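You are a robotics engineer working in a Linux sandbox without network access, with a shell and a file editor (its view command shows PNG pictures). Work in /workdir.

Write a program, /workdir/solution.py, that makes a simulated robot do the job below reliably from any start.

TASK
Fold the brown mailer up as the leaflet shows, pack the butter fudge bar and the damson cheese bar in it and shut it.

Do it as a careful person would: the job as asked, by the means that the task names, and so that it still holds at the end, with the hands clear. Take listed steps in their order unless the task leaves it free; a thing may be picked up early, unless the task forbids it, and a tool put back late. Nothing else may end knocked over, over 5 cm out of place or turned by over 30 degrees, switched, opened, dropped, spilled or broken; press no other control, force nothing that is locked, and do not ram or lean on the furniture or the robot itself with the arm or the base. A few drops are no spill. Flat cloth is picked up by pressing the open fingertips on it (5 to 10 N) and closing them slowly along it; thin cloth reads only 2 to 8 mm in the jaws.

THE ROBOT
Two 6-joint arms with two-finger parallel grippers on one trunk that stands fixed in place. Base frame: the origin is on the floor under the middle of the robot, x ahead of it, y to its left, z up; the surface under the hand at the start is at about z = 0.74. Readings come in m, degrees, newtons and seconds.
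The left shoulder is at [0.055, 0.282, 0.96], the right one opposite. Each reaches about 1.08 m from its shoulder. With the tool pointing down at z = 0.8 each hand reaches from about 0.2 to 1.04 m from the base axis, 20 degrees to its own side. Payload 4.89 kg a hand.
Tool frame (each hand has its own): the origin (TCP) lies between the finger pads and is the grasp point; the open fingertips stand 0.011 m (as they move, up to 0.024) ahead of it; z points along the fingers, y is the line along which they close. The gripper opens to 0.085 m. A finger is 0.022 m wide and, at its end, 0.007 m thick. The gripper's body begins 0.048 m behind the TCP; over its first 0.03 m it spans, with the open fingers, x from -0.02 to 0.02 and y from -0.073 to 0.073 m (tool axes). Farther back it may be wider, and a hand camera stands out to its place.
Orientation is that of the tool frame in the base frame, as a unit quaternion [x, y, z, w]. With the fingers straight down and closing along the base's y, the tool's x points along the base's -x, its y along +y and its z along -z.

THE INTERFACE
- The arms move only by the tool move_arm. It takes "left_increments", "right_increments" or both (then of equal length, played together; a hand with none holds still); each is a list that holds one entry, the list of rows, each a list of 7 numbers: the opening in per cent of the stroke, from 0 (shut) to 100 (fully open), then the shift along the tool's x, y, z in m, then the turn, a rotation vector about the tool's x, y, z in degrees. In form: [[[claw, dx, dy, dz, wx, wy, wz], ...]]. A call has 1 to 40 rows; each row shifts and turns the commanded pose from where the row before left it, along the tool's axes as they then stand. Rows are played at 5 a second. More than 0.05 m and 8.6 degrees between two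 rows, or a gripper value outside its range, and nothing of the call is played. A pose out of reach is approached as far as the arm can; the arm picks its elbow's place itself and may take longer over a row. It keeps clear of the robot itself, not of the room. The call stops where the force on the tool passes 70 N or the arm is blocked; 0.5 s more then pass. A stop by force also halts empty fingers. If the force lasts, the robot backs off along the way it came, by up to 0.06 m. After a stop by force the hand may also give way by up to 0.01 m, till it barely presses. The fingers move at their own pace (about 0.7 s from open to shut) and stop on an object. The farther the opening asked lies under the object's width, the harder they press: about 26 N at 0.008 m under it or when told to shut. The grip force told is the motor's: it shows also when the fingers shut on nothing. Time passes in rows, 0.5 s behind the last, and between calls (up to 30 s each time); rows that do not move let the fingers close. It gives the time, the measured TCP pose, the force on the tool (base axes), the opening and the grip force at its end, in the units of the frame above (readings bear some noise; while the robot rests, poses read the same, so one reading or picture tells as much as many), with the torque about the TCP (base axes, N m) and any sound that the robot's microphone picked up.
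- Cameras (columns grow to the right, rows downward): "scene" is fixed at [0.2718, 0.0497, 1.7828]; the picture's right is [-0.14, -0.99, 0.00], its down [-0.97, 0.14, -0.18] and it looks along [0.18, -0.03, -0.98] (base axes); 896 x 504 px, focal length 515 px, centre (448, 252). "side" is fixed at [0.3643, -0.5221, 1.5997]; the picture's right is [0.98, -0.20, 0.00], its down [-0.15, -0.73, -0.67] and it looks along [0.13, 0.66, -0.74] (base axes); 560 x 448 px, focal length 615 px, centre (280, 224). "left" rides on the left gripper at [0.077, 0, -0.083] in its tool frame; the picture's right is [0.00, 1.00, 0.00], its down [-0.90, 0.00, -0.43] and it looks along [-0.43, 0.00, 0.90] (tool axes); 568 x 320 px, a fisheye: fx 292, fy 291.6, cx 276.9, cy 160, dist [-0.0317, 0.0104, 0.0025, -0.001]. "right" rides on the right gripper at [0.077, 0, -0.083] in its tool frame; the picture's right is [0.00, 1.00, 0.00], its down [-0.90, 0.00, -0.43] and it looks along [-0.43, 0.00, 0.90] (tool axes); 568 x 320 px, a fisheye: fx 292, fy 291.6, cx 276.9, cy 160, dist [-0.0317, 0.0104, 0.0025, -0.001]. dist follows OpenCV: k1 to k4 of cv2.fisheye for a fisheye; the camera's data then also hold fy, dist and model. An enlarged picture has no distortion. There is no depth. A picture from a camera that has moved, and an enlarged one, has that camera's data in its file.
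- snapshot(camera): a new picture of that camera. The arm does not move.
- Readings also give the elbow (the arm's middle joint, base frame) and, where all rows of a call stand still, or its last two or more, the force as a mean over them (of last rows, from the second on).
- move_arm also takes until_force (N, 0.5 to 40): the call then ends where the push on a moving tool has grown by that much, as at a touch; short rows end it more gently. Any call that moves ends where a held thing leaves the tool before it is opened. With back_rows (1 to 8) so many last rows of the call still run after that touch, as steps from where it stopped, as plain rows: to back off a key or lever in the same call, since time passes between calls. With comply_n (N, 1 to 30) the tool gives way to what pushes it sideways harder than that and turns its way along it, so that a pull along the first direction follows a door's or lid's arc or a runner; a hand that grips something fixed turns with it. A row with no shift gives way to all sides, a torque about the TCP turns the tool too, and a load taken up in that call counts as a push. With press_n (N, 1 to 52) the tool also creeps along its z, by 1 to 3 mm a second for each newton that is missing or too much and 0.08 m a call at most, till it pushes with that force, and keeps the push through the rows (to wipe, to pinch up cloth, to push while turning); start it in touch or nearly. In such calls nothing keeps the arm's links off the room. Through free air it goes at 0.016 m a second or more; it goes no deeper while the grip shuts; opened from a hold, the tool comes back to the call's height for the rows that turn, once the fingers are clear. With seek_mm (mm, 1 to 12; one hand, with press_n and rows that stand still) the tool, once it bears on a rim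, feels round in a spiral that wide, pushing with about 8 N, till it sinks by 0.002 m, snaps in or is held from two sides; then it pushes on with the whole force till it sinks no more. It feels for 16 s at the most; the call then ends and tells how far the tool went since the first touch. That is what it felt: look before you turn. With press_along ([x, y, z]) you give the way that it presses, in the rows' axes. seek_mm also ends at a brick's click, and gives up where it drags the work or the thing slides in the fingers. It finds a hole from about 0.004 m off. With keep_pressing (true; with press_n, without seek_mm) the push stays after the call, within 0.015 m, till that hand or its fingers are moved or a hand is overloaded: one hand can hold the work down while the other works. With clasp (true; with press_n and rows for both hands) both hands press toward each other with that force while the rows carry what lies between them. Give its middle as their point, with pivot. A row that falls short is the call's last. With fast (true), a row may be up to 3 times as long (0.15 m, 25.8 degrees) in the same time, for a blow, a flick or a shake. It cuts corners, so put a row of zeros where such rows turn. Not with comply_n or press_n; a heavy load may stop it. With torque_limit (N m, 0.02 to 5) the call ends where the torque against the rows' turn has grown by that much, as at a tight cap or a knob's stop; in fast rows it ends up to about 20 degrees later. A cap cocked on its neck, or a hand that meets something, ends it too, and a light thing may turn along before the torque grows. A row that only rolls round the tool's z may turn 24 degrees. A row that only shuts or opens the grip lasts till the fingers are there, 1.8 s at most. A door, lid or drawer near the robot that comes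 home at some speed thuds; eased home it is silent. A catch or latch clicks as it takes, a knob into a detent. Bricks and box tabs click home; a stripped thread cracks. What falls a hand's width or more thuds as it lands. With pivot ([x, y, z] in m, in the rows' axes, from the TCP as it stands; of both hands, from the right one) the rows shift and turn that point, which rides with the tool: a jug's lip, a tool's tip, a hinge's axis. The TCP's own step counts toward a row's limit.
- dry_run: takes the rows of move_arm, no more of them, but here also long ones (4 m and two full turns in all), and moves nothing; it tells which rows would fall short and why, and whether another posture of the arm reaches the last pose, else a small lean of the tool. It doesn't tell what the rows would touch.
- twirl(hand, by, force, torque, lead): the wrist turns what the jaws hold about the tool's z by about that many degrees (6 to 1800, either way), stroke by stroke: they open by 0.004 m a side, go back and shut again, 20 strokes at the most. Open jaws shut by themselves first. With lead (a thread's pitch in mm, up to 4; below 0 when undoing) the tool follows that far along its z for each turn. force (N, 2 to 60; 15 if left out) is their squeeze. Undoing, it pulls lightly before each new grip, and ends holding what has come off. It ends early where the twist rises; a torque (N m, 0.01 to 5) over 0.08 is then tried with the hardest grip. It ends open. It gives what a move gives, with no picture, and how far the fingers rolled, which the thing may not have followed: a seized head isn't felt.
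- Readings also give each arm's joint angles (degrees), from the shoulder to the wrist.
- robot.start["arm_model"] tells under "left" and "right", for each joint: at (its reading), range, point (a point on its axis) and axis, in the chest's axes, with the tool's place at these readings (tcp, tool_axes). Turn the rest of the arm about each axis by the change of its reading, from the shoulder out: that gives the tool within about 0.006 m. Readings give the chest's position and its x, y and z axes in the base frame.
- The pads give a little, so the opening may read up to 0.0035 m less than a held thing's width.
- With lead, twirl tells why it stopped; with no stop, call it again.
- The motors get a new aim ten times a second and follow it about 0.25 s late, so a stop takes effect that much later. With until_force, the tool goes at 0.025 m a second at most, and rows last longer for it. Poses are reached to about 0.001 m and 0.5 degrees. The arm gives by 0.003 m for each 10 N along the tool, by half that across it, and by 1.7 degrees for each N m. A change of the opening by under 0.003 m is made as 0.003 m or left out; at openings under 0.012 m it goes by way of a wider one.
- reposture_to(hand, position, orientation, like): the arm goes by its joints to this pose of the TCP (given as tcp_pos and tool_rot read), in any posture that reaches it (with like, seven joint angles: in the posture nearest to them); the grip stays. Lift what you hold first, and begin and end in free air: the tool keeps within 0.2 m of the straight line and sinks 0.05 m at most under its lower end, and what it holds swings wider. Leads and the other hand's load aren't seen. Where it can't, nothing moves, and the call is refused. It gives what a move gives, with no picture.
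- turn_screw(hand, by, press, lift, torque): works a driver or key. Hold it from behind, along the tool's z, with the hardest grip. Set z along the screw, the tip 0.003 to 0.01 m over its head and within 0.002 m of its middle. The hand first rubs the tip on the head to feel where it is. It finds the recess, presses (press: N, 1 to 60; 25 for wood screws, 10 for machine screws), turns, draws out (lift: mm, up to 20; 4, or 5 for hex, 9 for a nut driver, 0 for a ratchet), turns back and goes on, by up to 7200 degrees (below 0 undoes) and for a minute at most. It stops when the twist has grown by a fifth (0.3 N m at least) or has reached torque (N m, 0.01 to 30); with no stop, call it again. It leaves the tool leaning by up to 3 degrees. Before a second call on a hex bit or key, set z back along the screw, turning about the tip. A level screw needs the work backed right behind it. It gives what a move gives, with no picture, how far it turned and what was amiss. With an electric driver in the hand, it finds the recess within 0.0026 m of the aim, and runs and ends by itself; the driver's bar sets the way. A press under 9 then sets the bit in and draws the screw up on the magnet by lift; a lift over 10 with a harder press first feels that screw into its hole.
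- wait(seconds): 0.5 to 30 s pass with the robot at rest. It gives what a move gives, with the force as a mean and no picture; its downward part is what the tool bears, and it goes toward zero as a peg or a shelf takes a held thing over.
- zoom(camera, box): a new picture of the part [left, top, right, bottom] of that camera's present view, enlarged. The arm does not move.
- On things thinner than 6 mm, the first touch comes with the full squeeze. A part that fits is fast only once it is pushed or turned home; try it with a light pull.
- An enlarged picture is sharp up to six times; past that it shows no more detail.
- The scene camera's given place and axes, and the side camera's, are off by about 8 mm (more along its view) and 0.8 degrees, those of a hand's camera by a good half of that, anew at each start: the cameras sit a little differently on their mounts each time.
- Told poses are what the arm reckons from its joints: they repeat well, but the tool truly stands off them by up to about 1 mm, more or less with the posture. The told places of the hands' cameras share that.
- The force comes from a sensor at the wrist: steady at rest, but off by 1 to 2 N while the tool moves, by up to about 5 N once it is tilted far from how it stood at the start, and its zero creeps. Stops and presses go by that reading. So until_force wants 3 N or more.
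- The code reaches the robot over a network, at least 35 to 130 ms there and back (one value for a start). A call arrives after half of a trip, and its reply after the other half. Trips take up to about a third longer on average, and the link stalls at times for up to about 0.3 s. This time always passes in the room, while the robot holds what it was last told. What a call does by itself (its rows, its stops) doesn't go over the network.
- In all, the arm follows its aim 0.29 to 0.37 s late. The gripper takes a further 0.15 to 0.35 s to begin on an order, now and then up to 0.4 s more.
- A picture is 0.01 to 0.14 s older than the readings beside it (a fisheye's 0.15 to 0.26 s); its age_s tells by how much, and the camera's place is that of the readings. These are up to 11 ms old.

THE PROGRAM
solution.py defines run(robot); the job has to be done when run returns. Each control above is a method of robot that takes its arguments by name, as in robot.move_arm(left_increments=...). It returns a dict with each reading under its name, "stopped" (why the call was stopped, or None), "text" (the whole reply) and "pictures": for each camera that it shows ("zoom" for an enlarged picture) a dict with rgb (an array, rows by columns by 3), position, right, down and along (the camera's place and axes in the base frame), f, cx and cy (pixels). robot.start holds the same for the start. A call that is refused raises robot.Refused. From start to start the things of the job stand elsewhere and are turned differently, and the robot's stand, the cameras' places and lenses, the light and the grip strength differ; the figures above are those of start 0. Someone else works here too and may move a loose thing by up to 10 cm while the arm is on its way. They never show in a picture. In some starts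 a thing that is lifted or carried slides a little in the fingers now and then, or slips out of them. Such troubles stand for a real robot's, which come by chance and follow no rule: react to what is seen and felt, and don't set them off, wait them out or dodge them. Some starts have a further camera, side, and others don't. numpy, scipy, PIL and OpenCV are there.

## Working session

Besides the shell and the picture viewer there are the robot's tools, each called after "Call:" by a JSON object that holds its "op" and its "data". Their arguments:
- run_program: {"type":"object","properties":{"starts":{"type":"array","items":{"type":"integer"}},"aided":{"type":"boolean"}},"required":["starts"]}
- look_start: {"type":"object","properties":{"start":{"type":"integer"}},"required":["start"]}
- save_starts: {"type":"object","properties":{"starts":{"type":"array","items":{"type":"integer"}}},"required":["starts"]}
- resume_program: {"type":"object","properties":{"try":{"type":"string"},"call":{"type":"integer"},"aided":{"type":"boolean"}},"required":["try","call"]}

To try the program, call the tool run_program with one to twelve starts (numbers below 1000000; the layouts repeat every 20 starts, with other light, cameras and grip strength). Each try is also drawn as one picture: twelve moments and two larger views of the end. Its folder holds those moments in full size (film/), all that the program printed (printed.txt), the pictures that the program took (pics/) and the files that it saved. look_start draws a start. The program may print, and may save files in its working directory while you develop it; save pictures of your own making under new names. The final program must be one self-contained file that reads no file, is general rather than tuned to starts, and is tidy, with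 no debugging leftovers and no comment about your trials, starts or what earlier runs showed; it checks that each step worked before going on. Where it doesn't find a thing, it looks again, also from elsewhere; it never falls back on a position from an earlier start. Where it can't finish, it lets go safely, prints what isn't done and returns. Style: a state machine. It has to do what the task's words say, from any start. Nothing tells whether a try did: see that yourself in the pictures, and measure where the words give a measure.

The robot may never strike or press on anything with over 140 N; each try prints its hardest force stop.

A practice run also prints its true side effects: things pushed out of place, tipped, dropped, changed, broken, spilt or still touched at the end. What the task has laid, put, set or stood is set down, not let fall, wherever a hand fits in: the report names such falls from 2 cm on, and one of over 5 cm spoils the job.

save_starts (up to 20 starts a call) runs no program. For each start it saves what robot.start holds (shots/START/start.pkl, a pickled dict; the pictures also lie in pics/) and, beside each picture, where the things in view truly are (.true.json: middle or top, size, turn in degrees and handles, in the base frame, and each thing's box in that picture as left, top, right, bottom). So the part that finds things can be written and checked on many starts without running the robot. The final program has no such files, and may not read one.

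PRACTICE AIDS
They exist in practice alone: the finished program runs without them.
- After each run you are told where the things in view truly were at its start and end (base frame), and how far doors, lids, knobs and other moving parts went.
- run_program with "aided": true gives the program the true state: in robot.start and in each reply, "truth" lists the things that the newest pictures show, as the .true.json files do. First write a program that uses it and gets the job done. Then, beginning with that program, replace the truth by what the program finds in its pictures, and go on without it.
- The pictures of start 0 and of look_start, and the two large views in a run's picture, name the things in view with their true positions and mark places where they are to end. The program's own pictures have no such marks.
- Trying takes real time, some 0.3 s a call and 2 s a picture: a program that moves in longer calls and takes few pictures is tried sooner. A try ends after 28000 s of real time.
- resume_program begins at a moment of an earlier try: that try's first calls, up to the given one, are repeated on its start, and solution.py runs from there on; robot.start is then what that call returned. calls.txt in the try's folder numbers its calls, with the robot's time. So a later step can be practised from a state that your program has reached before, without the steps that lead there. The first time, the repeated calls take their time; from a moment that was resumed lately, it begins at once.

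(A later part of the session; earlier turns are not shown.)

```bash
cd /workdir && sed -n 420,831p dev/job.py
```

```text
        self.go(hand, [self.over_bar(goal, 60, bar.width + 7)])
        self.aim_at_bar(hand, bar, 140)

    # Folding

    def pry(self, hand, flap, length, angle, push=14.0, top=42.0):
        """Get a pad behind the edge of a panel. One that lies flat is first lifted by the pad's grip on its edge."""
        rig, inward = self.rig, -self.box.axes @ flap.out
        if angle > 9:
            self.go(hand, [flap.pad(length + 14, 0, 15, 90), flap.pad(length + 14, 0, 15, 5), flap.pad(length + 2, 3, 15)], 25.0)
            return
        self.go(hand, [flap.pad(length + 8, 0, above=height) for height in (90, 30, 7)])
        idle = -rig.force(hand) @ inward
        on_table = rig.touch(hand, -UP * 11, 3)
        self.go(hand, [rig.shifted(hand, inward * 9 - UP * 0.8 * bool(on_table))], 2.0)
        rig.press(hand, [rig.aim[hand]] * 7, inward, push + idle)
        edge, floor = flap.pad_at(rig.measured(hand))
        if abs(edge + 2 - flap.hinge - length) > 6 or floor > 4:
            raise Failed("the pad missed the card's edge")
        flap.hinge, flap.floor = edge - length, floor - 0.3
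        radius = flap.pad_at(rig.aim[hand])[0] - flap.hinge
        rig.press(hand, [flap.pad(radius, a) for a in sweep(0, 24, 4)[1:]], inward, push + idle)
        self.go(hand, [flap.pad(radius, a) for a in sweep(28, top, 5)])
        flap.floor = max(flap.floor, 0.5)
        self.go(hand, [flap.pad(length + 3, top * 0.9), flap.pad(length + 10, top * 0.6, 11),
                       flap.pad(length + 10, 12, 15), flap.pad(length + 2, 3, 15)])

    def raise_front(self):
        self.prepare(RIGHT, ON_BACK)
        angle = self.gauge("front", 0) if self.attempt else 0
        if angle < 35:
            wall = Flap(self.box, (0, -1), 59, 30)
            self.go(RIGHT, [self.box.pose((170, -130, 130), wall.rot(7), PRY_GAP)])
            self.springy.add("front")
            self.pry(RIGHT, wall, 67, angle)
            self.go(RIGHT, [wall.behind(wall.point(67, a), a, 15, np.interp(a, [65, 95], [8, 15])) for a in sweep(10, 100, 6)])
            self.go(RIGHT, [wall.pad(r, a, 15) for r, a in ((54, 80), (60, 60), (74, 42), (90, 36), (110, 50))]
                    + [self.box.pose((170, -120, 150), wall.rot(7), PRY_GAP)], 35.0)
            self.angles["front"] = 48
            if self.gauge("front", 48) < 30:
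                raise Failed("the front wall did not come up")

    def raise_back(self):
        """Take the tuck flap as a handle and swing the lid and the back wall up by it."""
        if self.attempt and self.gauge("back", 0) > 40:
            return
        self.prepare(RIGHT, ON_LID)
        angle = self.gauge("tuck", 0) if self.attempt else 0
        wall, tuck = Flap(self.box, (0, 1), 59, 25), Flap(self.box, (0, 1), 241, 25)
        self.go(RIGHT, [self.box.pose((170, 250, 140), tuck.rot(7), PRY_GAP)])
        self.springy.add("tuck")
        self.pry(RIGHT, tuck, 62, angle)
        wall.floor, wall.hinge = tuck.floor, tuck.hinge - 182

        def pinched(swing, gap=0.0, depth=38.0):
            stand = np.interp(swing, [30, 90], [68, 90])
            return self.box.pose(wall.point(182, swing) + depth * wall.direction(stand), wall.rot(90 - stand), gap)

        self.go(RIGHT, [tuck.behind(tuck.point(62, a), a, np.interp(a, [45, 68], [15, 22]), 8) for a in sweep(10, 68, 6)]
                + [tuck.pad(48, 68, 22), tuck.pad(40, 68, 22)])
        half_shut = pinched(0, 20)
        half_shut = half_shut._replace(pos=half_shut.pos - self.box.axes @ tuck.normal(68) * 8.5)
        self.go(RIGHT, [half_shut] * 4 + [pinched(0)] * 6)
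        if not 1.2 < self.opening(RIGHT) < 7:
            raise Failed("the fingers missed the tuck flap")
        self.let_go()
        self.take_hold(LEFT, ON_SIDE)
        self.springy.add("back")
        self.go(RIGHT, [pinched(a) for a in sweep(0, 132, 4)[1:]])
        upright = lambda swing, gap=0.0, depth=38.0: self.box.pose(wall.point(182, swing) + UP * depth, wall.rot(0), gap)
        self.go(RIGHT, [upright(a) for a in sweep(132, 70, 6)] + [upright(70, 40)] * 5 + [upright(70, 40, 83)]
                + [self.box.pose((230, 100, 265), wall.rot(0), 40)], 35.0)
        self.angles.update(back=58, tuck=2)
        self.let_go()
        if self.gauge("back", 58) < 40:
            raise Failed("the back wall did not come up")

    def overbend(self, wall):
        """Press a wall down into the box so far that it springs back to about upright."""
        peak = 159 + 3 * min(self.attempt, 1)
        at = lambda angle: wall.face(47 / -cos(angle), angle)
        self.go(RIGHT, [at(a) for a in sweep(137, peak, 3)] + [at(peak)] * 2)
        for _ in range(3):
            short = self.rig.measured(RIGHT).pos - at(peak).pos
            if short[2] < 1.5 or self.rig.force(RIGHT)[2] > 42:
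                break
            self.go(RIGHT, [self.rig.shifted(RIGHT, -np.clip(short, -5, 5))] * 3)

    def set_back(self):
        self.prepare(RIGHT, ON_SIDE)
        wall, lean = Flap(self.box, (0, 1), 59, 25), min(self.angles["back"], 80) - 14
        start = wall.face(226, lean, 15)
        self.go(RIGHT, [self.box.pose((230, 200, 260), wall.rot(0)), start._replace(pos=start.pos + self.box.axes @ (150, 15, 50)),
                        start._replace(pos=start.pos + self.box.axes @ (0, 15, 30)), start])
        self.go(RIGHT, [wall.face(222, a, 15) for a in sweep(lean + 4, 100, 4)])
        self.go(RIGHT, [wall.face(r, a, 12) for r, a in zip(np.linspace(215, 140, 8), np.linspace(105, 131, 8))]
                + [wall.face(r, 132, tilt) for r, tilt in ((110, 10), (85, 5), (60, 0))], 15.0)
        self.overbend(wall)
        self.go(RIGHT, [wall.face(*spot) for spot in ((60, 135, 0), (90, 130, 10), (140, 122, 15), (190, 108, 15),
                                                      (220, 95, 15), (225, 80, 15), (245, 68, 15))]
                + [self.box.pose((60, 150, 290), wall.rot(0)), self.box.pose((230, 100, 280), wall.rot(0))], 35.0)
        self.angles.update({"back": 87, ("ear", LEFT, BACK): -26, ("ear", RIGHT, BACK): -26})
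        if self.gauge("back", 87) < 76:
            raise Failed("the back wall does not stay up")

    def set_front(self):
        self.prepare(RIGHT, ON_SIDE)
        wall, box = Flap(self.box, (0, -1), 59, 25), self.box
        self.go(RIGHT, [box.pose((230, -140, 190), wall.rot(0)), box.pose((25, -150, 110), wall.rot(0)),
                        box.pose((25, -146, 16), wall.rot(4))])
        self.go(RIGHT, [box.pose(wall.point(66, a) + wall.out * 13 - UP * 18, wall.rot(np.interp(a, [30, 50, 90], [6, 8, 0])))
                        for a in sweep(30, 90, 10)]
                + [wall.face(np.interp(a, [110, 135], [44, 52]), a) for a in sweep(98, 130, 8)], 35.0)
        self.overbend(wall)
        self.go(RIGHT, [wall.face(np.interp(a, [110, 150], [42, 50]), a) for a in sweep(150, 70, 8)]
                + [box.pose((40, -115, 100), wall.rot(0)), box.pose((170, -110, 150), wall.rot(0))], 35.0)
        self.angles.update({"front": 88, ("ear", LEFT, FRONT): -34, ("ear", RIGHT, FRONT): -34})
        if self.gauge("front", 88) < 76:
            raise Failed("the front wall does not stay up")

    def fold_ear(self, side, end):
        """Sweep an ear in, low down so that its wall stays up, and far enough that it springs back to square."""
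        def at(angle):
            if end == BACK:
                radius, rot = 44, forward(side * np.interp(angle, [50, 150], [50, 0]), np.interp(angle, [30, 120], [0, -24]))
            else:
                lean = np.interp(angle, [-30, 10, 50, 125, 160], [5, 16, 32, 32, 18])
                radius, rot = 40, forward(side * lean, np.interp(angle, [110, 150], [0, 8]))
            along = np.array([side * cos(angle), -end * sin(angle), 0])
            normal = np.array([side * sin(angle), end * cos(angle), 0])
            hinge = np.array([side * 90, end * 59, np.interp(angle, [50, 130], [13, 11])])
            return against(self.box, hinge + along * radius + normal * 1.5, normal, rot)

        start = self.box.pose((side * 128, end * 132, 13), self.box.axes.T @ at(-30).rot)
        wide = self.box.pose((side * 240, 110, 160), forward(side * 30)) if end == BACK else \
            self.box.pose((side * 200, -70, 150), forward())
        self.go(side, [wide, withdrawn(start, 120), withdrawn(start, 30)])
        self.go(side, [start] + [at(a) for a in sweep(0, 160, 10)] + [at(160)] * 2, 12.0)
        self.go(side, [at(a) for a in sweep(160, 60, 12)] + [withdrawn(at(60), 110)], 20.0)
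        self.angles["ear", side, end] = 83

    def fold_ears(self, side):
        self.prepare(side, ON_SIDE)
        for end in (BACK, FRONT):
            if self.angles["ear", side, end] < 50:
                self.fold_ear(side, end)
        self.go(side, [self.box.pose((side * 230, -20, 170), forward(side * 20))])
        self.gauge("back", 85, 50)
        self.gauge("front", 85, 50)
        if min([self.gauge(("ear", side, end), 83, -40) for end in (BACK, FRONT)]) < 50:
            raise Failed("an ear still stands out")

    def square_walls(self):
        """Nudge the front and back walls upright where they lean out too far for the side walls to close."""
        self.prepare(LEFT, ON_SIDE)
        box = self.box
        front, back = Flap(box, (0, -1), 59, -25, LEFT), Flap(box, (0, 1), 59, -25, LEFT)
        rot, past = front.rot(0), 14 * self.attempt
        if self.gauge("front", 85, 30) < 83:
            self.go(LEFT, [box.pose((-200, -130, 130), rot), box.pose((-25, -125, 100), rot), front.face(50, 45)])
            self.go(LEFT, [front.face(45, a) for a in (*sweep(55, 92 + past, 6), 92 + past, *sweep(90 + past, 70, 5))], 10.0)
            self.go(LEFT, [box.pose((-25, -115, 100), rot), box.pose((-220, -100, 200), rot)])
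        if self.gauge("back", 85, 30) < 83:
            self.go(LEFT, [box.pose((-230, 190, 215), rot), back.face(222, 56, 10)])
            self.go(LEFT, [back.face(222, a, 10) for a in (*sweep(60, 98 + past, 4), *sweep(96 + past, 74, 4))]
                    + [back.face(265, 72, 10), box.pose((-230, 100, 280), rot)], 35.0)
        if min(self.gauge("front", 88, 30), self.gauge("back", 88, 30)) < 78:
            raise Failed("the front or back wall leans out")

    def side_state(self, side, states):
        """Which of these states a side wall is in, judged from over it, where its lean shows against the table."""
        self.go(side, [self.box.pose((side * 150, -5, 190), forward(side * 12), STROKE)] * 3)
        view = self.eyes.snap(NAME[side])
        names = [(part, side) for part in ("outer", "top", "inner")]
        guesses = [(state, dict(zip(names, (state[0] + lean, *state[1:])))) for state in states
                   for lean in (-12, -6, 0, 6, 12) if 0 <= state[0] + lean < 92 and (state[0] or not lean)]
        state, angles = min(guesses, key=lambda guess: view.misfit(MAILER, self.box, {**self.angles, **guess[1]}))
        self.angles.update(angles)
        return state

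    def raise_side(self, side):
        """Lift a side panel by its free end and swing it up to the ears."""
        self.prepare(side, ON_BASE)
        if self.attempt and self.side_state(side, (FLAT, LIFTED, RAISED)) == RAISED:
            return
        angle = self.gauge(("inner", side), 0) if self.attempt else 0
        outer, inner = Flap(self.box, (side, 0), 93.2), Flap(self.box, (side, 0), 165)
        self.springy.add(("inner", side))
        self.pry(side, inner, 67.5, angle, 12.0, 52.0)
        outer.floor, outer.hinge = inner.floor, inner.hinge - 71.8

        def at(swing):
            stand = swing + np.interp(swing, [0, 88], [42, 55])
            return inner.behind(outer.point(71.8, swing) + 67.5 * outer.direction(stand), stand,
                                np.interp(swing, [30, 80], [15, 22]), np.interp(swing, [10, 50], [8, 16]))

        self.springy.add(("outer", side))
        self.go(side, [inner.behind(inner.point(67.5, a), a, 15, 8) for a in sweep(10, 42, 6)]
                + [at(a) for a in sweep(0, 86, 4)[1:]])
        self.go(side, [outer.pad(118, a, 20) for a in sweep(96, 56, 8)]
                + [outer.pad(r, a, 15) for r, a in ((130, 42), (155, 32), (175, 40), (230, 48))], 35.0)
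        if self.side_state(side, (FLAT, LIFTED, RAISED)) != RAISED:
            raise Failed("the side wall did not come up")

    def lock_side(self, side):
        """Roll the inner wall over the ears; a pad pushes it outward while the palm presses its tabs home."""
        self.prepare(side, ON_BASE)
        rig, out = self.rig, self.box.axes @ (side, 0, 0)
        state = self.side_state(side, (RAISED, *ROLLED, LOCKED)) if self.attempt else RAISED

        def pad(u, z, gap=62.0, v=-6.0, lean=0.0):
            return self.box.pose((side * u, v, z), forward(0, -lean), gap, (0, side * gap / 2, 0))

        def outer_pad(u, z, lean=45.0):
            return self.box.pose((side * u, -6, z), forward(side * lean), 62.0, (0, -side * 31, 0))

        if state == RAISED:
            self.go(side, [pad(255, 170), pad(255, 125), pad(250, 50)]
                    + [pad(106 + 114 * cos(a), 114 * sin(a)) for a in sweep(26, 106, 8)], 35.0)
            # A finger that slides toward the crease bends that crease, and leaves the wall's narrow top standing.
            self.go(side, [pad(92 + r * cos(a), 75 + r * sin(a)) for r, a in zip(np.linspace(61, 40, 11), sweep(116, 196, 8))])
        elif state in ROLLED:
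            self.go(side, [outer_pad(210, 140), outer_pad(195, 75), outer_pad(165, 48)], 30.0)
            self.go(side, [outer_pad(96 + 57 * cos(a), 57 * sin(a)) for a in sweep(36, 90, 8)]
                    + [outer_pad(96, 56, lean) for lean in sweep(45, 0, 5)], 10.0)
        if state == LOCKED:
            self.go(side, [pad(76, 130, 30), pad(76, 100, 30), pad(76, 50, 30), pad(79, 35, 22)], 20.0)
        else:
            self.angles.update(zip((("outer", side), ("top", side), ("inner", side)), ROLLED[0]))
            self.go(side, [pad(*spot) for spot in ((46, 52, 56), (52, 43, 46), (55, 35, 41), (60, 28, 35), (65, 24, 30),
                                                   (73, 24, 24), (79, 26, 20), (82, 29, 20))], 4.5)
        clicks = rig.clicks
        for push in (15, 18, 12, 20):
            self.go(side, [pad(82, 30, 20, 18, 32), pad(83, 22, 20, 18, 32)])
            rig.press(side, [rig.shifted(side, out * 4 + UP * rise) for rise in (0, 0, 0, 0, 2, 4, 6, 8)], out, push)
            rig.press(side, [rig.shifted(side, -UP * depth) for depth in sweep(3, 31, 2)], out, push)
            if rig.clicks >= clicks + 2 or state == LOCKED:
                break
        self.go(side, [pad(83, 26, 20, 18, 32), pad(81, 40, 26, 14, 32), pad(81, 100, 26, 0, 32), pad(110, 140, 26, -10, 10)], 35.0)
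        if self.side_state(side, (*ROLLED, LOCKED)) != LOCKED:
            raise Failed("the tabs did not click into their slots")
        self.springy -= {("outer", side), ("inner", side)}
        self.angles.update({("ear", side, end): 90 for end in (FRONT, BACK)}, front=88, back=89)
        if self.angles.get(("outer", -side), 0) > 80:
            self.springy = {"lid"}

    # Packing

    def pack(self, bar):
        """Lay a bar in the box, its length from front to back; the first is then slid aside for the second."""
        hand = self.hand_for(bar)
        self.prepare(hand, ON_WALL)
        gap, u = bar.width - 4.5, -15 if bar is FUDGE else 17
        self.pick(hand, bar)

        def at(u, v, z, gap=gap):
            return self.box.pose((u, v, z), forward(0, -15), gap)

        beside = at(hand * 215, 0, 22)
        self.go(hand, [beside] * 3, 25.0)
        held = Frame(*self.box.world((hand * 215, 0, 0))[:2], self.box.yaw + 90, TABLE + 15)
        seen = self.holds(hand, bar) and fit([self.eyes.snap(NAME[hand])], bar.shape, held, {}, reaches=(40, 20, 10, 4))
        self.bars[bar] = Frame(*held.origin[:2], held.yaw)
        if not seen:
            self.release(hand, bar, 22)
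            raise Failed(f"the {bar.name} slipped")
        v = 4 - self.box.local(seen.origin)[1]
        self.go(hand, [at(hand * 190, v - 10, 100), at(hand * 60, v - 5, 100), at(u, v, 92)], 30.0)
        if not self.holds(hand, bar):
            raise Failed(f"the {bar.name} slipped")
        if self.go(hand, [at(u, v, 20)], 5.0, until_force=4):
            self.go(hand, [at(u, v, 100), at(hand * 190, v - 10, 100), beside], 30.0)
            self.release(hand, bar, 22)
            raise Failed(f"the {bar.name} met something on its way down")
        self.release(hand, bar, 16)
        self.go(hand, [at(u, v, 40, bar.width + 7), at(u, v, 100, bar.width + 7)])
        if bar is FUDGE:
            self.go(hand, [at(10, 4, 100, 0)] * 4 + [at(26, 4, 40, 0), at(26, 4, 11, 0)], 35.0)
            self.go(hand, [at(-12, 4, 11, 0)] * 2 + [at(-5, 4, 11, 0), at(0, 4, 40, 0)], 10.0)
        self.go(hand, [at(0, -10, 120, self.rig.aim[hand].gap), at(hand * 170, -40, 160, self.rig.aim[hand].gap)])

    # Shutting

    def fold_tuck(self):
        """Pinch the tuck flap from the side and turn it forward."""
        self.prepare(RIGHT, ON_WALL)

        def at(angle, gap, u=45.0):
            swing = turn([angle, 0, 0])
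            return self.box.pose(LID_HINGE + (0, 1, LID_LENGTH) + swing @ (u, 0, 28), swing @ sideways(RIGHT, 72), gap)

        self.go(RIGHT, [self.box.pose((260, 0, 240), forward(30), 50), withdrawn(at(0, 50), 130), withdrawn(at(0, 50), 50)])
        self.go(RIGHT, [at(0, 50)] + [at(0, 0)] * 7, 15.0)
        if not 1.2 < self.opening(RIGHT) < 7:
            raise Failed("the fingers missed the tuck flap")
        self.go(RIGHT, [at(a, 0) for a in (*sweep(0, 86, 6), *sweep(86, 48, 8))])
        self.go(RIGHT, [at(48, 30)] * 5 + [at(48, 30, 100), at(30, 50, 170), self.box.pose((260, 0, 230), forward(25), 50)], 35.0)
        self.angles["tuck"] = 42
        if self.gauge("tuck", 42) < 27:
            raise Failed("the tuck flap does not stay folded")

    def fold_wing(self, side):
        """Sweep a wing round with one finger, then pinch it to the lid, so that it springs back to square."""
        self.prepare(side, ON_WALL)
        rot = sideways(side)
        front = np.sign(-rot[1, 1])

        def swept(angle):
            along, normal = np.array([side * cos(angle), -sin(angle), 0]), np.array([side * sin(angle), cos(angle), 0])
            corners = np.array([(x * sign, front * y, z) for x, y, z in ((11, -3, 0), (11, 3.5, 0), (7.5, 10, -6))
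                                for sign in (1, -1)])
            spot = np.array([side * 82, 60, 117]) + along * 46 + normal * (1.5 + np.max(-corners @ rot.T @ normal))
            return self.box.pose(spot, rot, 50, (0, front * 28, 0))

        def pinch(gap, u=40.0):
            return self.box.pose((side * u, 62.5 - gap / 2, 117), rot, gap)

        self.go(side, [self.box.pose((side * 260, 0, 210), forward(side * 30), 50),
                       self.box.pose((side * 220, 60, 170), rot, 50), withdrawn(swept(-20), 60), swept(-20)])
        self.go(side, [swept(a) for a in sweep(-20, 125, 8)], 12.0)
        self.go(side, [pinch(gap) for gap in sweep(46, 13.5, 4)] + [pinch(13.5)] * 5)
        self.go(side, [pinch(gap) for gap in sweep(18, 82, 6)] + [pinch(82)] * 3
                + [pinch(82, 60), pinch(82, 105), withdrawn(pinch(82, 105), 90)], 15.0)
        self.go(side, [self.box.pose((side * 250, -10, 200), forward(side * 30), 82)])
        self.angles["wing", side] = 91
        if self.gauge(("wing", side), 91, 0, 110) < 70:
            raise Failed("a wing of the lid still stands out")

    def shut_lid(self):
        """One finger brings the lid down while the other keeps the tuck flap bent in till it is past the front wall."""
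        self.prepare(LEFT, ON_WALL)
        gap = 56.0

        def at(v, z):
            return self.box.pose((0, v, z), outward(LEFT, 10), gap)

        def astride(lid, tuck=112.0):
            slope, tangent = lid + tuck - 90, sin(lid) / cos(lid)
            depth = (gap - 1.5 / cos(lid) - 1.5 / max(sin(slope), 0.4)) / (tangent + cos(slope) / sin(slope))
            corner = LID_HINGE + LID_LENGTH * np.array([0, -sin(lid), cos(lid)])
            return at(corner[1] + depth * tangent + 1.5 / cos(lid) - gap / 2, corner[2] - depth)

        def on_lid(lid):
            return at(-20 - gap / 2, LID_HINGE[2] + (1.5 + 80 * cos(lid)) / sin(lid))

        if self.angles.get("lid", 0) < 70:
            self.go(LEFT, [self.box.pose((-200, 40, 265), outward(LEFT, 10), gap), at(66, 265), at(66, 245)])
            self.go(LEFT, [at(60 + gap / 2 - 44 * sin(a), 185 + 44 * cos(a)) for a in sweep(30, 80, 10)]
                    + [at(39, 185), astride(0, 110)], 8.0)
            if self.go(LEFT, [astride(a) for a in sweep(0, 66, 3)], until_force=18):
                raise Failed("the lid met something on its way down")
        else:
            self.go(LEFT, [at(-20 - gap / 2, 170)])
        self.angles.update(lid=80, tuck=90)
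        if self.go(LEFT, [on_lid(a) for a in (70, *sweep(73, 88, 3))], 8.0, until_force=22):
            raise Failed("the lid met something on its way down")
        self.rig.touch(LEFT, -UP * (self.box.local(self.rig.tip(LEFT))[2] - WALL_TOP + 0.5), 12)
        self.go(LEFT, [at(-20 - gap / 2, 80), at(-20 - gap / 2, 150)], 20.0)
        self.angles["lid"] = 90
        self.let_go()
        self.locate()
        if self.gauge("lid", 90, 0, 92) < 84:
            raise Failed("the lid does not stay shut")


# ---------------------------------------------------------------- the state machine

State = collections.namedtuple("State", "aim action arguments then")
STATES = {
    "survey": State("find the mailer and the bars", Job.survey, (), "lay out"),
    "lay out": State("lay the blank out", Job.lay_out, (), "raise front"),
    "raise front": State("raise the front wall", Job.raise_front, (), "raise back"),
    "raise back": State("raise the back wall", Job.raise_back, (), "set back"),
    "set back": State("crease the back wall", Job.set_back, (), "set front"),
    "set front": State("crease the front wall", Job.set_front, (), "right ears"),
    "right ears": State("fold the right ears in", Job.fold_ears, (RIGHT,), "left ears"),
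    "left ears": State("fold the left ears in", Job.fold_ears, (LEFT,), "square"),
    "square": State("square the walls", Job.square_walls, (), "raise left"),
    "raise left": State("raise the left wall", Job.raise_side, (LEFT,), "lock left"),
    "lock left": State("lock the left wall", Job.lock_side, (LEFT,), "raise right"),
    "raise right": State("raise the right wall", Job.raise_side, (RIGHT,), "lock right"),
    "lock right": State("lock the right wall", Job.lock_side, (RIGHT,), "pack fudge"),
    "pack fudge": State("pack the butter fudge bar", Job.pack, (FUDGE,), "pack damson"),
    "pack damson": State("pack the damson cheese bar", Job.pack, (DAMSON,), "fold tuck"),
    "fold tuck": State("fold the tuck flap", Job.fold_tuck, (), "right wing"),
    "right wing": State("fold the lid's right wing", Job.fold_wing, (RIGHT,), "left wing"),
    "left wing": State("fold the lid's left wing", Job.fold_wing, (LEFT,), "shut"),
    "shut": State("shut the lid", Job.shut_lid, (), None),
}
ATTEMPTS = 4


def left_to_do(name):
    return [STATES[name].aim] + left_to_do(STATES[name].then) if name else []


def run(robot):
    job, name = Job(robot), "survey"
    while name:
        state = STATES[name]
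        try:
            state.action(job, *state.arguments)
            name, job.attempt = state.then, 0
        except (Failed, robot.Refused) as trouble:
            print(f"Could not {state.aim}: {trouble}.")
            job.attempt += 1
            with contextlib.suppress(Failed, robot.Refused):
                job.back_off()
            if job.attempt == ATTEMPTS:
                print("Not done: " + "; ".join(left_to_do(name)) + ".")
                return
    print("The mailer is folded, packed and shut.")
```

```bash
cd /workdir && cat dev/w.py dev/dbg.py dv.sh sm.sh seg.sh lg.sh dev/rj.py dev/k4.py dev/k6.py
```

```text
# ---- dev wrapper: logs vision against truth, saves the job at each state, can stop or resume
import pickle as _pk, base64 as _b64, zlib as _zl, time as _tm
import builtins as _bi
def print(*a,**k):
    with open('log.txt','a') as f: _bi.print(*a,file=f,**k)
class W: stop=None; resume=None; first=None; calls=0; last={}; edit=None; moves=False
class _Proxy:
    def __init__(s,r): s._r=r; s.start=r.start; s.Refused=r.Refused; truth(r.start)
    def __getattr__(s,n):
        f=getattr(s._r,n)
        def call(*a,**k):
            r=f(*a,**k); W.calls+=1; T=truth(r); W.last.update({n:(W.calls,t) for n,t in T.items()}); return r
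        return call
def _tname(n):
    S={-1:'left',1:'right'}
    if isinstance(n,str): return {'front':'front wall','back':'back wall','lid':'lid','tuck':'tuck flap'}[n]
    return S[n[1]]+' '+{'ear':('front ear' if n[-1]<0 else 'back ear'),'wing':'lid wing','outer':'outer wall','top':'wall top','inner':'inner wall'}[n[0]]
def _err(f,name='brown mailer',half=False):
    if name not in W.last or f is None: return '?' if f else 'None'
    c,t=W.last[name]; e=Frame(t['centre'][0]*1000,t['centre'][1]*1000,t['yaw']); d=e.local(f.origin); a=wrap(f.yaw-e.yaw)
    if half: a=wrap(2*a)/2
    return f"{d[0]:.1f},{d[1]:.1f},{a:.1f}"+('' if W.calls-c<4 else f'(old{W.calls-c})')
_fit=fit
def fit(views,shape,frame,angles,*a,**k):
    r=_fit(views,shape,frame,angles,*a,**k)
    n='brown mailer' if shape is MAILER else FUDGE.name if shape is FUDGE.shape else DAMSON.name
    print(f"  fit#{W.calls} {n[0]} n{len(views)} moved {apart(r,frame) if r else -1:.1f} err {_err(r,n,shape is not MAILER)}")
    if r and shape is MAILER: Dbg.B=r
    return r
_gauge=Job.gauge
def gauge(s,name,*a,**k):
    r=_gauge(s,name,*a,**k); c,t=W.last.get(_tname(name),(0,{}))
    print(f"  gauge {name} {r:.0f} true {t.get('now','?')}"+('' if W.calls-c<4 else f'(old{W.calls-c})')); return r
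Job.gauge=gauge
_ms=View.moved_since
def ms(s,e):
    r=_ms(s,e); n=np.count_nonzero(cv2.erode((e.colours["card"]&s.colours["table"]).astype(np.uint8),np.ones((3,3),np.uint8)))
    if n>5: print('  bared',n)
    return r
View.moved_since=ms
def _dump(job,name):
    d={k:v for k,v in job.__dict__.items() if k not in('rig','eyes','bars','table','box','holder')}
    fr=lambda f:None if f is None else (*f.origin[:2],f.yaw,f.origin[2])
    d.update(_box=fr(job.box),_bars={b.name:fr(f) for b,f in job.bars.items()},_holder=job.holder and (job.holder[0],tuple(job.holder[1])),_mounts=job.eyes.mounts,_tints=job.eyes.tints,
      _table=job.table and {k:(np.round(v).astype(np.int16) if getattr(v,'ndim',0)==2 else v) for k,v in job.table.__dict__.items()},_aim={h:tuple(p) for h,p in job.rig.aim.items()},_calls=W.calls,_name=name)
    open(f"state_{W.calls:04d}_{name.replace(' ','_')}.pk",'wb').write(_zl.compress(_pk.dumps(d)))
def _load(job,blob):
    d=_pk.loads(_zl.decompress(_b64.b64decode(blob)))
    job.__dict__.update({k:v for k,v in d.items() if k[0]!='_'})
    job.box=Dbg.B=Frame(*d['_box']); job.bars={b:Frame(*d['_bars'][b.name]) for b in (FUDGE,DAMSON) if b.name in d['_bars']}
    job.holder=d['_holder'] and (d['_holder'][0],next(h for h in globals().values() if isinstance(h,Hold) and h[:2]==d['_holder'][1][:2]))
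    for k,v in d['_mounts'].items(): job.eyes.mounts[k][:]=v
    job.eyes.tints=d['_tints']; job.table=Table.__new__(Table); job.table.__dict__.update({k:(v.astype(float)) for k,v in d['_table'].items()})
    job.rig.aim={h:Pose(*p) for h,p in d['_aim'].items()}; W.calls=d['_calls']; return d['_name']
_init=Job.__init__
def _mk(name,state):
    def act(job,*a):
        if name==W.stop: raise SystemExit
        print(f"== {name} try{job.attempt} call {W.calls} t={job.rig.reply['time']:.0f} cpu={_tm.process_time()-W.cpu:.0f}"); _dump(job,name)
        r=state.action(job,*a)
        if name=='survey':
            print('  mounts',{k:np.round(v,2).tolist() for k,v in job.eyes.mounts.items()}); print('  edge',job.table.line[0].round(3),job.table.line[1].round(),'bars',[_err(f,b.name,True) for b,f in job.bars.items()])
        if name in('survey','lay out'): print('  box',job.box.origin[:2],round(job.box.yaw,1),'unease',round(job.unease(job.box),2),'clear',round(job.table.clearance(MAILER.place(job.box,{})[0])))
        return r
    return state._replace(action=act)
for _n in STATES: STATES[_n]=_mk(_n,STATES[_n])
_run=run; ATTEMPTS=2
def run(robot):
    W.cpu=_tm.process_time(); Dbg.quiet=not W.moves
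    if W.resume:
        def init(job,r):
            _init(job,r); n=_load(job,W.resume); STATES['survey']=State('resume',lambda j:W.edit and W.edit(j),(),W.first or n)
        Job.__init__=init
    try: _run(_Proxy(robot))
    except SystemExit: print('stopped at',W.stop,'call',W.calls)

# ---- dev logging
np.set_printoptions(precision=1, suppress=True, linewidth=200)
class Dbg: skip=('@',); B=None; n=0; T={}; quiet=False; verbose=False; P={}
def truth(r):
    for t in r.get('truth',[]): Dbg.T[t['name'].replace('brown mailer ','')]=t
    return {t['name'].replace('brown mailer ',''):t for t in r.get('truth',[])}
def short(r):
    T=truth(r); B=Dbg.B
    ab=lambda n:''.join(w[0] for w in n.split()).upper()
    o=' '.join(ab(n)+f"{t['now']:.0f}" for n,t in sorted(T.items()) if 'now' in t and abs(t['now'])>1.5 and not ab(n).endswith(Dbg.skip))
    if 'brown mailer' in T and B:
        t=T['brown mailer']; c=B.local(np.array(t['centre'])*1000); o+=f" @{c[0]:.0f},{c[1]:.0f},{c[2]:.0f} y{wrap(t['yaw']-B.yaw):.0f}"+(f" t{t['tilt']}" if t['tilt'] else '')
    for n in ('butter fudge bar','damson cheese bar'):
        if n in T and B:
            c=B.local(np.array(T[n]['centre'])*1000)
            if abs(c[0])<100: o+=f" {n[0]}({c[0]:.0f},{c[1]:.0f},{c[2]:.0f} y{wrap(2*(T[n]['yaw']-B.yaw-90))/2:.0f})"
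    return o
_move=Rig.move
def _logged(s,paths,*a,**k):
    want={h:p[-1] for h,p in paths.items()}
    st=_move(s,paths,*a,**k); B=Dbg.B; f=lambda v:','.join(f'{x:.0f}' for x in v); Dbg.n+=1
    if B is None or (Dbg.quiet and not (st and not k.get('until_force'))): return st
    o=f"{s.reply['time']:.0f}s"
    for h in NAME:
        if h not in paths: o+=f' [{NAME[h][0]}F{s.force(h)[2]:.0f}]' if norm(s.force(h))>3 else ''; continue
        m=s.measured(h); e=B.axes.T@(m.pos-s.aim[h].pos); F=B.axes.T@s.force(h)
        o+=f" {NAME[h][0]}({f(B.local(s.tip(h)))})"+(f" e{f(e)}" if norm(e)>1.6 else '')+(' F'+','.join(f'{x:.1f}' for x in F) if norm(F)>1.3 else '')+(f" o{m.gap:.0f}" if m.gap>1 else '')
    if Dbg.verbose or (st and not k.get('until_force')) or (not st and any(w in s.reply['text'] for w in('reach','short','measured one'))): print('   TEXT',' / '.join(l for l in s.reply['text'].split('\n') if not l.startswith(('left_','right_','time','chest')))[:700])
    if st: o+=' STOP '+('touch' if 'as much as was asked' in st or st=='touch' else st[:150])
    snd=[l for l in s.reply.get('text','').split('\n') if 'sound' in l.lower() or 'heard' in l.lower()]
    print(o,'|',short(s.reply),*snd,' '.join(f'{k}={v:.0f}' for k,v in s.reply.get('hits',{}).items() if not('_pad' in k and 'table' not in k and k.count('_pad')==1 and v<25)))
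    return st
Rig.move=_logged
def peek(rig,name=None,uvz=(0,0,40),cam='scene',w=110):
    if not hasattr(rig.robot,'zoom'): return
    if cam not in Dbg.P: Dbg.P.update(rig.robot.snapshot(camera=cam)['pictures'])
    P=Dbg.P[cam]; d=Dbg.B.world(uvz)/1000-P['position']; x=P['cx']+P['f']*(d@P['right'])/(d@P['along']); y=P['cy']+P['f']*(d@P['down'])/(d@P['along'])
    H,W=P['rgb'].shape[:2]; h=w*H/W
    r=rig.robot.zoom(camera=cam,box=[int(max(0,x-w)),int(max(0,y-h)),int(min(W,x+w)),int(min(H,y+h))])
    print('  peek',name,short(r)); return r
def true_frame(r=None):
    if r is not None: truth(r)
    t=Dbg.T['brown mailer']; yaw=t['yaw']
    Dbg.B=Frame(t['centre'][0]*1000,t['centre'][1]*1000,yaw); return Dbg.B
#!/bin/bash
# dv.sh 'python settings' [state file]  -> solution.py with dev wrapper
cd /workdir/dev && cat core.py dbg.py see.py job.py w.py > ../solution.py; cd ..
echo "$1" >> solution.py
if [ -n "$2" ]; then echo "W.resume='$(base64 -w0 $2)'" >> solution.py; fi
python3 -m py_compile solution.py
#!/bin/bash
# compact per-state summary of a run
cd /workdir; n=${1:-$(ls runs | tail -1 | cut -d_ -f1)}; date
for d in runs/${n}_start${2:-*}; do echo "#### $d"; grep -vE '^[0-9]+s |mounts|TEXT|^Not done' $d/log.txt | sed -E "s/ try0//; s/ call ([0-9]+) t=[0-9]+ cpu=[0-9]+/ #\1/; s/  fit#[0-9]+ (.) n[0-9] moved [-0-9.]+ err/ \1/; s/  gauge / /; s/ true /|/; s/[(']//g; s/, /,/g; s/\)//g" | cut -c1-170 | tr '\n' ';' | sed 's/;Could/\n  COULD/g; s/==//g'; echo; done
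#!/bin/bash
# seg.sh 031_start13 'raise front try0' [width] : log lines of one state
awk -v s="== $2" 'index($0,"== ")==1{p=index($0,s)==1} p' /workdir/runs/$1/log.txt | sed -E 's/TEXT.*allow a turn[^\/]*\/[^\/]*\//TEXT/; s/\(the readings.*measured one//' | cut -c1-${3:-170}
#!/bin/bash
# lg.sh [run number] [grep -v pattern] [width]
cd /workdir; n=${1:-$(ls runs | tail -1 | cut -d_ -f1)}; date
for d in runs/${n}_start*; do echo "#### $d"; grep -vE "${2:-^@@}" $d/log.txt | cut -c1-${3:-200}; done
"""Run Job steps in the replica with perfect vision."""
import sys; sys.path.insert(0,'/workdir/dev')
from sim import *
SRC=lambda:''.join(open('/workdir/dev/'+f).read() for f in ['core.py','dbg.py','see.py','job.py'])
def tname(n):
    S={-1:'left',1:'right'}
    if isinstance(n,str): return {'front':'front wall','back':'back wall','lid':'lid','tuck':'tuck flap'}[n]
    return S[n[1]]+' '+{'ear':('front ear' if n[-1]<0 else 'back ear'),'wing':'lid wing','outer':'outer wall','top':'wall top','inner':'inner wall'}[n[0]]
EARS={'front':(86,159),'back':(86,159),**{('ear',a,b):(83,160) for a in(1,-1) for b in(1,-1)}}
def make(angles=EARS,c=(.48,-.03),err=(0,0,0),edit='',**k):
    k={'mut':.6,'muc':.6,'bars':((.5,.42,0),(.5,-.45,0)),'leaf':.6,**k}
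    S=Sim(c,-90,**k); ns={}; exec(SRC()+edit,ns)
    for n,(a,p) in angles.items():
        i=S.names.index(tname(n)); S.d.qpos[S.qa[i]]=np.radians(a); S.peak[i]=p; S.rest[i]=a
    S.run(.3); S.start=S.reply(); S.rec=True
    job=ns['Job'](S); job.angles={n:a for n,(a,p) in angles.items()}
    class V:
        def moved_since(s,e): return False
    job.eyes.snap=lambda c:V()
    def locate():
        job.look(); t=S.reply()['truth'][0]; job.box=ns['Dbg'].B=ns['Frame'](t['centre'][0]*1000+err[1],t['centre'][1]*1000-err[0],t['yaw']+err[2])
    def gauge(n,*a,**k):
        job.look(); job.angles[n]=np.degrees(S.d.qpos[S.qa[S.names.index(tname(n))]]); return job.angles[n]
    def side_state(side,states):
        job.go(side,[job.box.pose((side*150,-5,190),ns['forward'](side*12),85)]*3)
        N=[(p,side) for p in('outer','top','inner')]; th=np.array([np.degrees(S.d.qpos[S.qa[S.names.index(tname(n))]]) for n in N]); job.angles.update(zip(N,th))
        return min(states,key=lambda s:np.abs(np.cumsum(s)-np.cumsum(th))[[0,2]].sum())
    job.side_state=side_state
    def tb(bar):
        t=S.reply()['truth'][1+(bar is ns['DAMSON'])]; return ns['Frame'](t['centre'][0]*1000,t['centre'][1]*1000,t['yaw'])
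    def aim_at_bar(hand,bar,height):
        job.bars[bar]=tb(bar); job.go(hand,[job.over_bar(job.bars[bar],height,80)]*3); return job.bars[bar]
    job.aim_at_bar=aim_at_bar; ns['fit']=lambda v,shape,*a,**k:tb(ns['FUDGE'] if shape is ns['FUDGE'].shape else ns['DAMSON'])
    job.box=ns['Dbg'].B=ns['Frame'](c[0]*1000,c[1]*1000,-90); job.locate=locate; job.gauge=gauge
    return S,job,ns
def film(S,t0,t1,az=180,el=10,span=.3,at=(0,0,.8),n=8,c=(.48,-.03)):
    S.film('/workdir/pics/f.png',t0,min(t1,S.d.time),n,at=(c[0]+at[0],c[1]+at[1],at[2]),span=span,views=((az,el),))
from rj import *
import time
S,job,ns=make({}); ns["Dbg"].quiet=False; rec=[]; mv=ns['Rig'].move; name='raise front'
def m(s,p,*a,**k):
    for h,path in p.items():
        for q in path: rec.append((name,h,np.round(job.box.local(q.pos)),np.round(ns['Rotation'].from_matrix(job.box.axes.T@q.rot).as_rotvec(),3)))
    return mv(s,p,*a,**k)
ns['Rig'].move=m
while name:
    st=ns['STATES'][name]
    try: st.action(job,*st.arguments); print(name,round(S.d.time),end='; '); name=st.then; job.attempt=0
    except ns['Failed'] as e:
        print('\nFAIL',name,e,ns['short'](S.reply())); job.attempt+=1; job.back_off()
        if job.attempt==2: break
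print(ns['short'](S.reply())); pickle.dump(rec,open('/tmp/way.pk','wb')); print(len(rec))
from k5 import *
rec=pickle.load(open('/tmp/way.pk','rb'))
for X,Y,YAW in eval(sys.argv[1]) if (sys:=__import__('sys')) else 0:
    box=Frame(X,Y,YAW); bad={}
    for hand in NAME:
        A=Arm(NAME[hand]); p0,R0,_,_=A.fk(A.q)
        for n,h,p,r in rec:
            if h!=hand or n.startswith('pack') and abs(p[0])>260: continue
            p1=box.world(p)/1000; R1=box.axes@Rotation.from_rotvec(r).as_matrix(); w=Rotation.from_matrix(R0.T@R1).as_rotvec(); k=int(max(norm(p1-p0)/.04,norm(w)/.2))+1
            for t in np.linspace(0,1,k+1)[1:]:
                A.ik(p0+(p1-p0)*t,R0@Rotation.from_rotvec(w*t).as_matrix(),5); q=np.degrees(A.q)
                for nm,v in (('elbow',q[2]-159),('far',12-q[2]),('pitch',q[3]-270),('sing',12-abs(wrap(2*q[4]))/2),('roll',abs(q[5])-168),('sh',max(q[1]-108,-90-q[1]))):
                    if v>0 and v>bad.get((n,NAME[hand][0],nm),(0,))[0]: bad[n,NAME[hand][0],nm]=(round(v,1),*p.astype(int).tolist())
            p0,R0=p1,R1
    print(X,Y,YAW,'; '.join(f"{' '.join(k)} {v}" for k,v in bad.items()))
```

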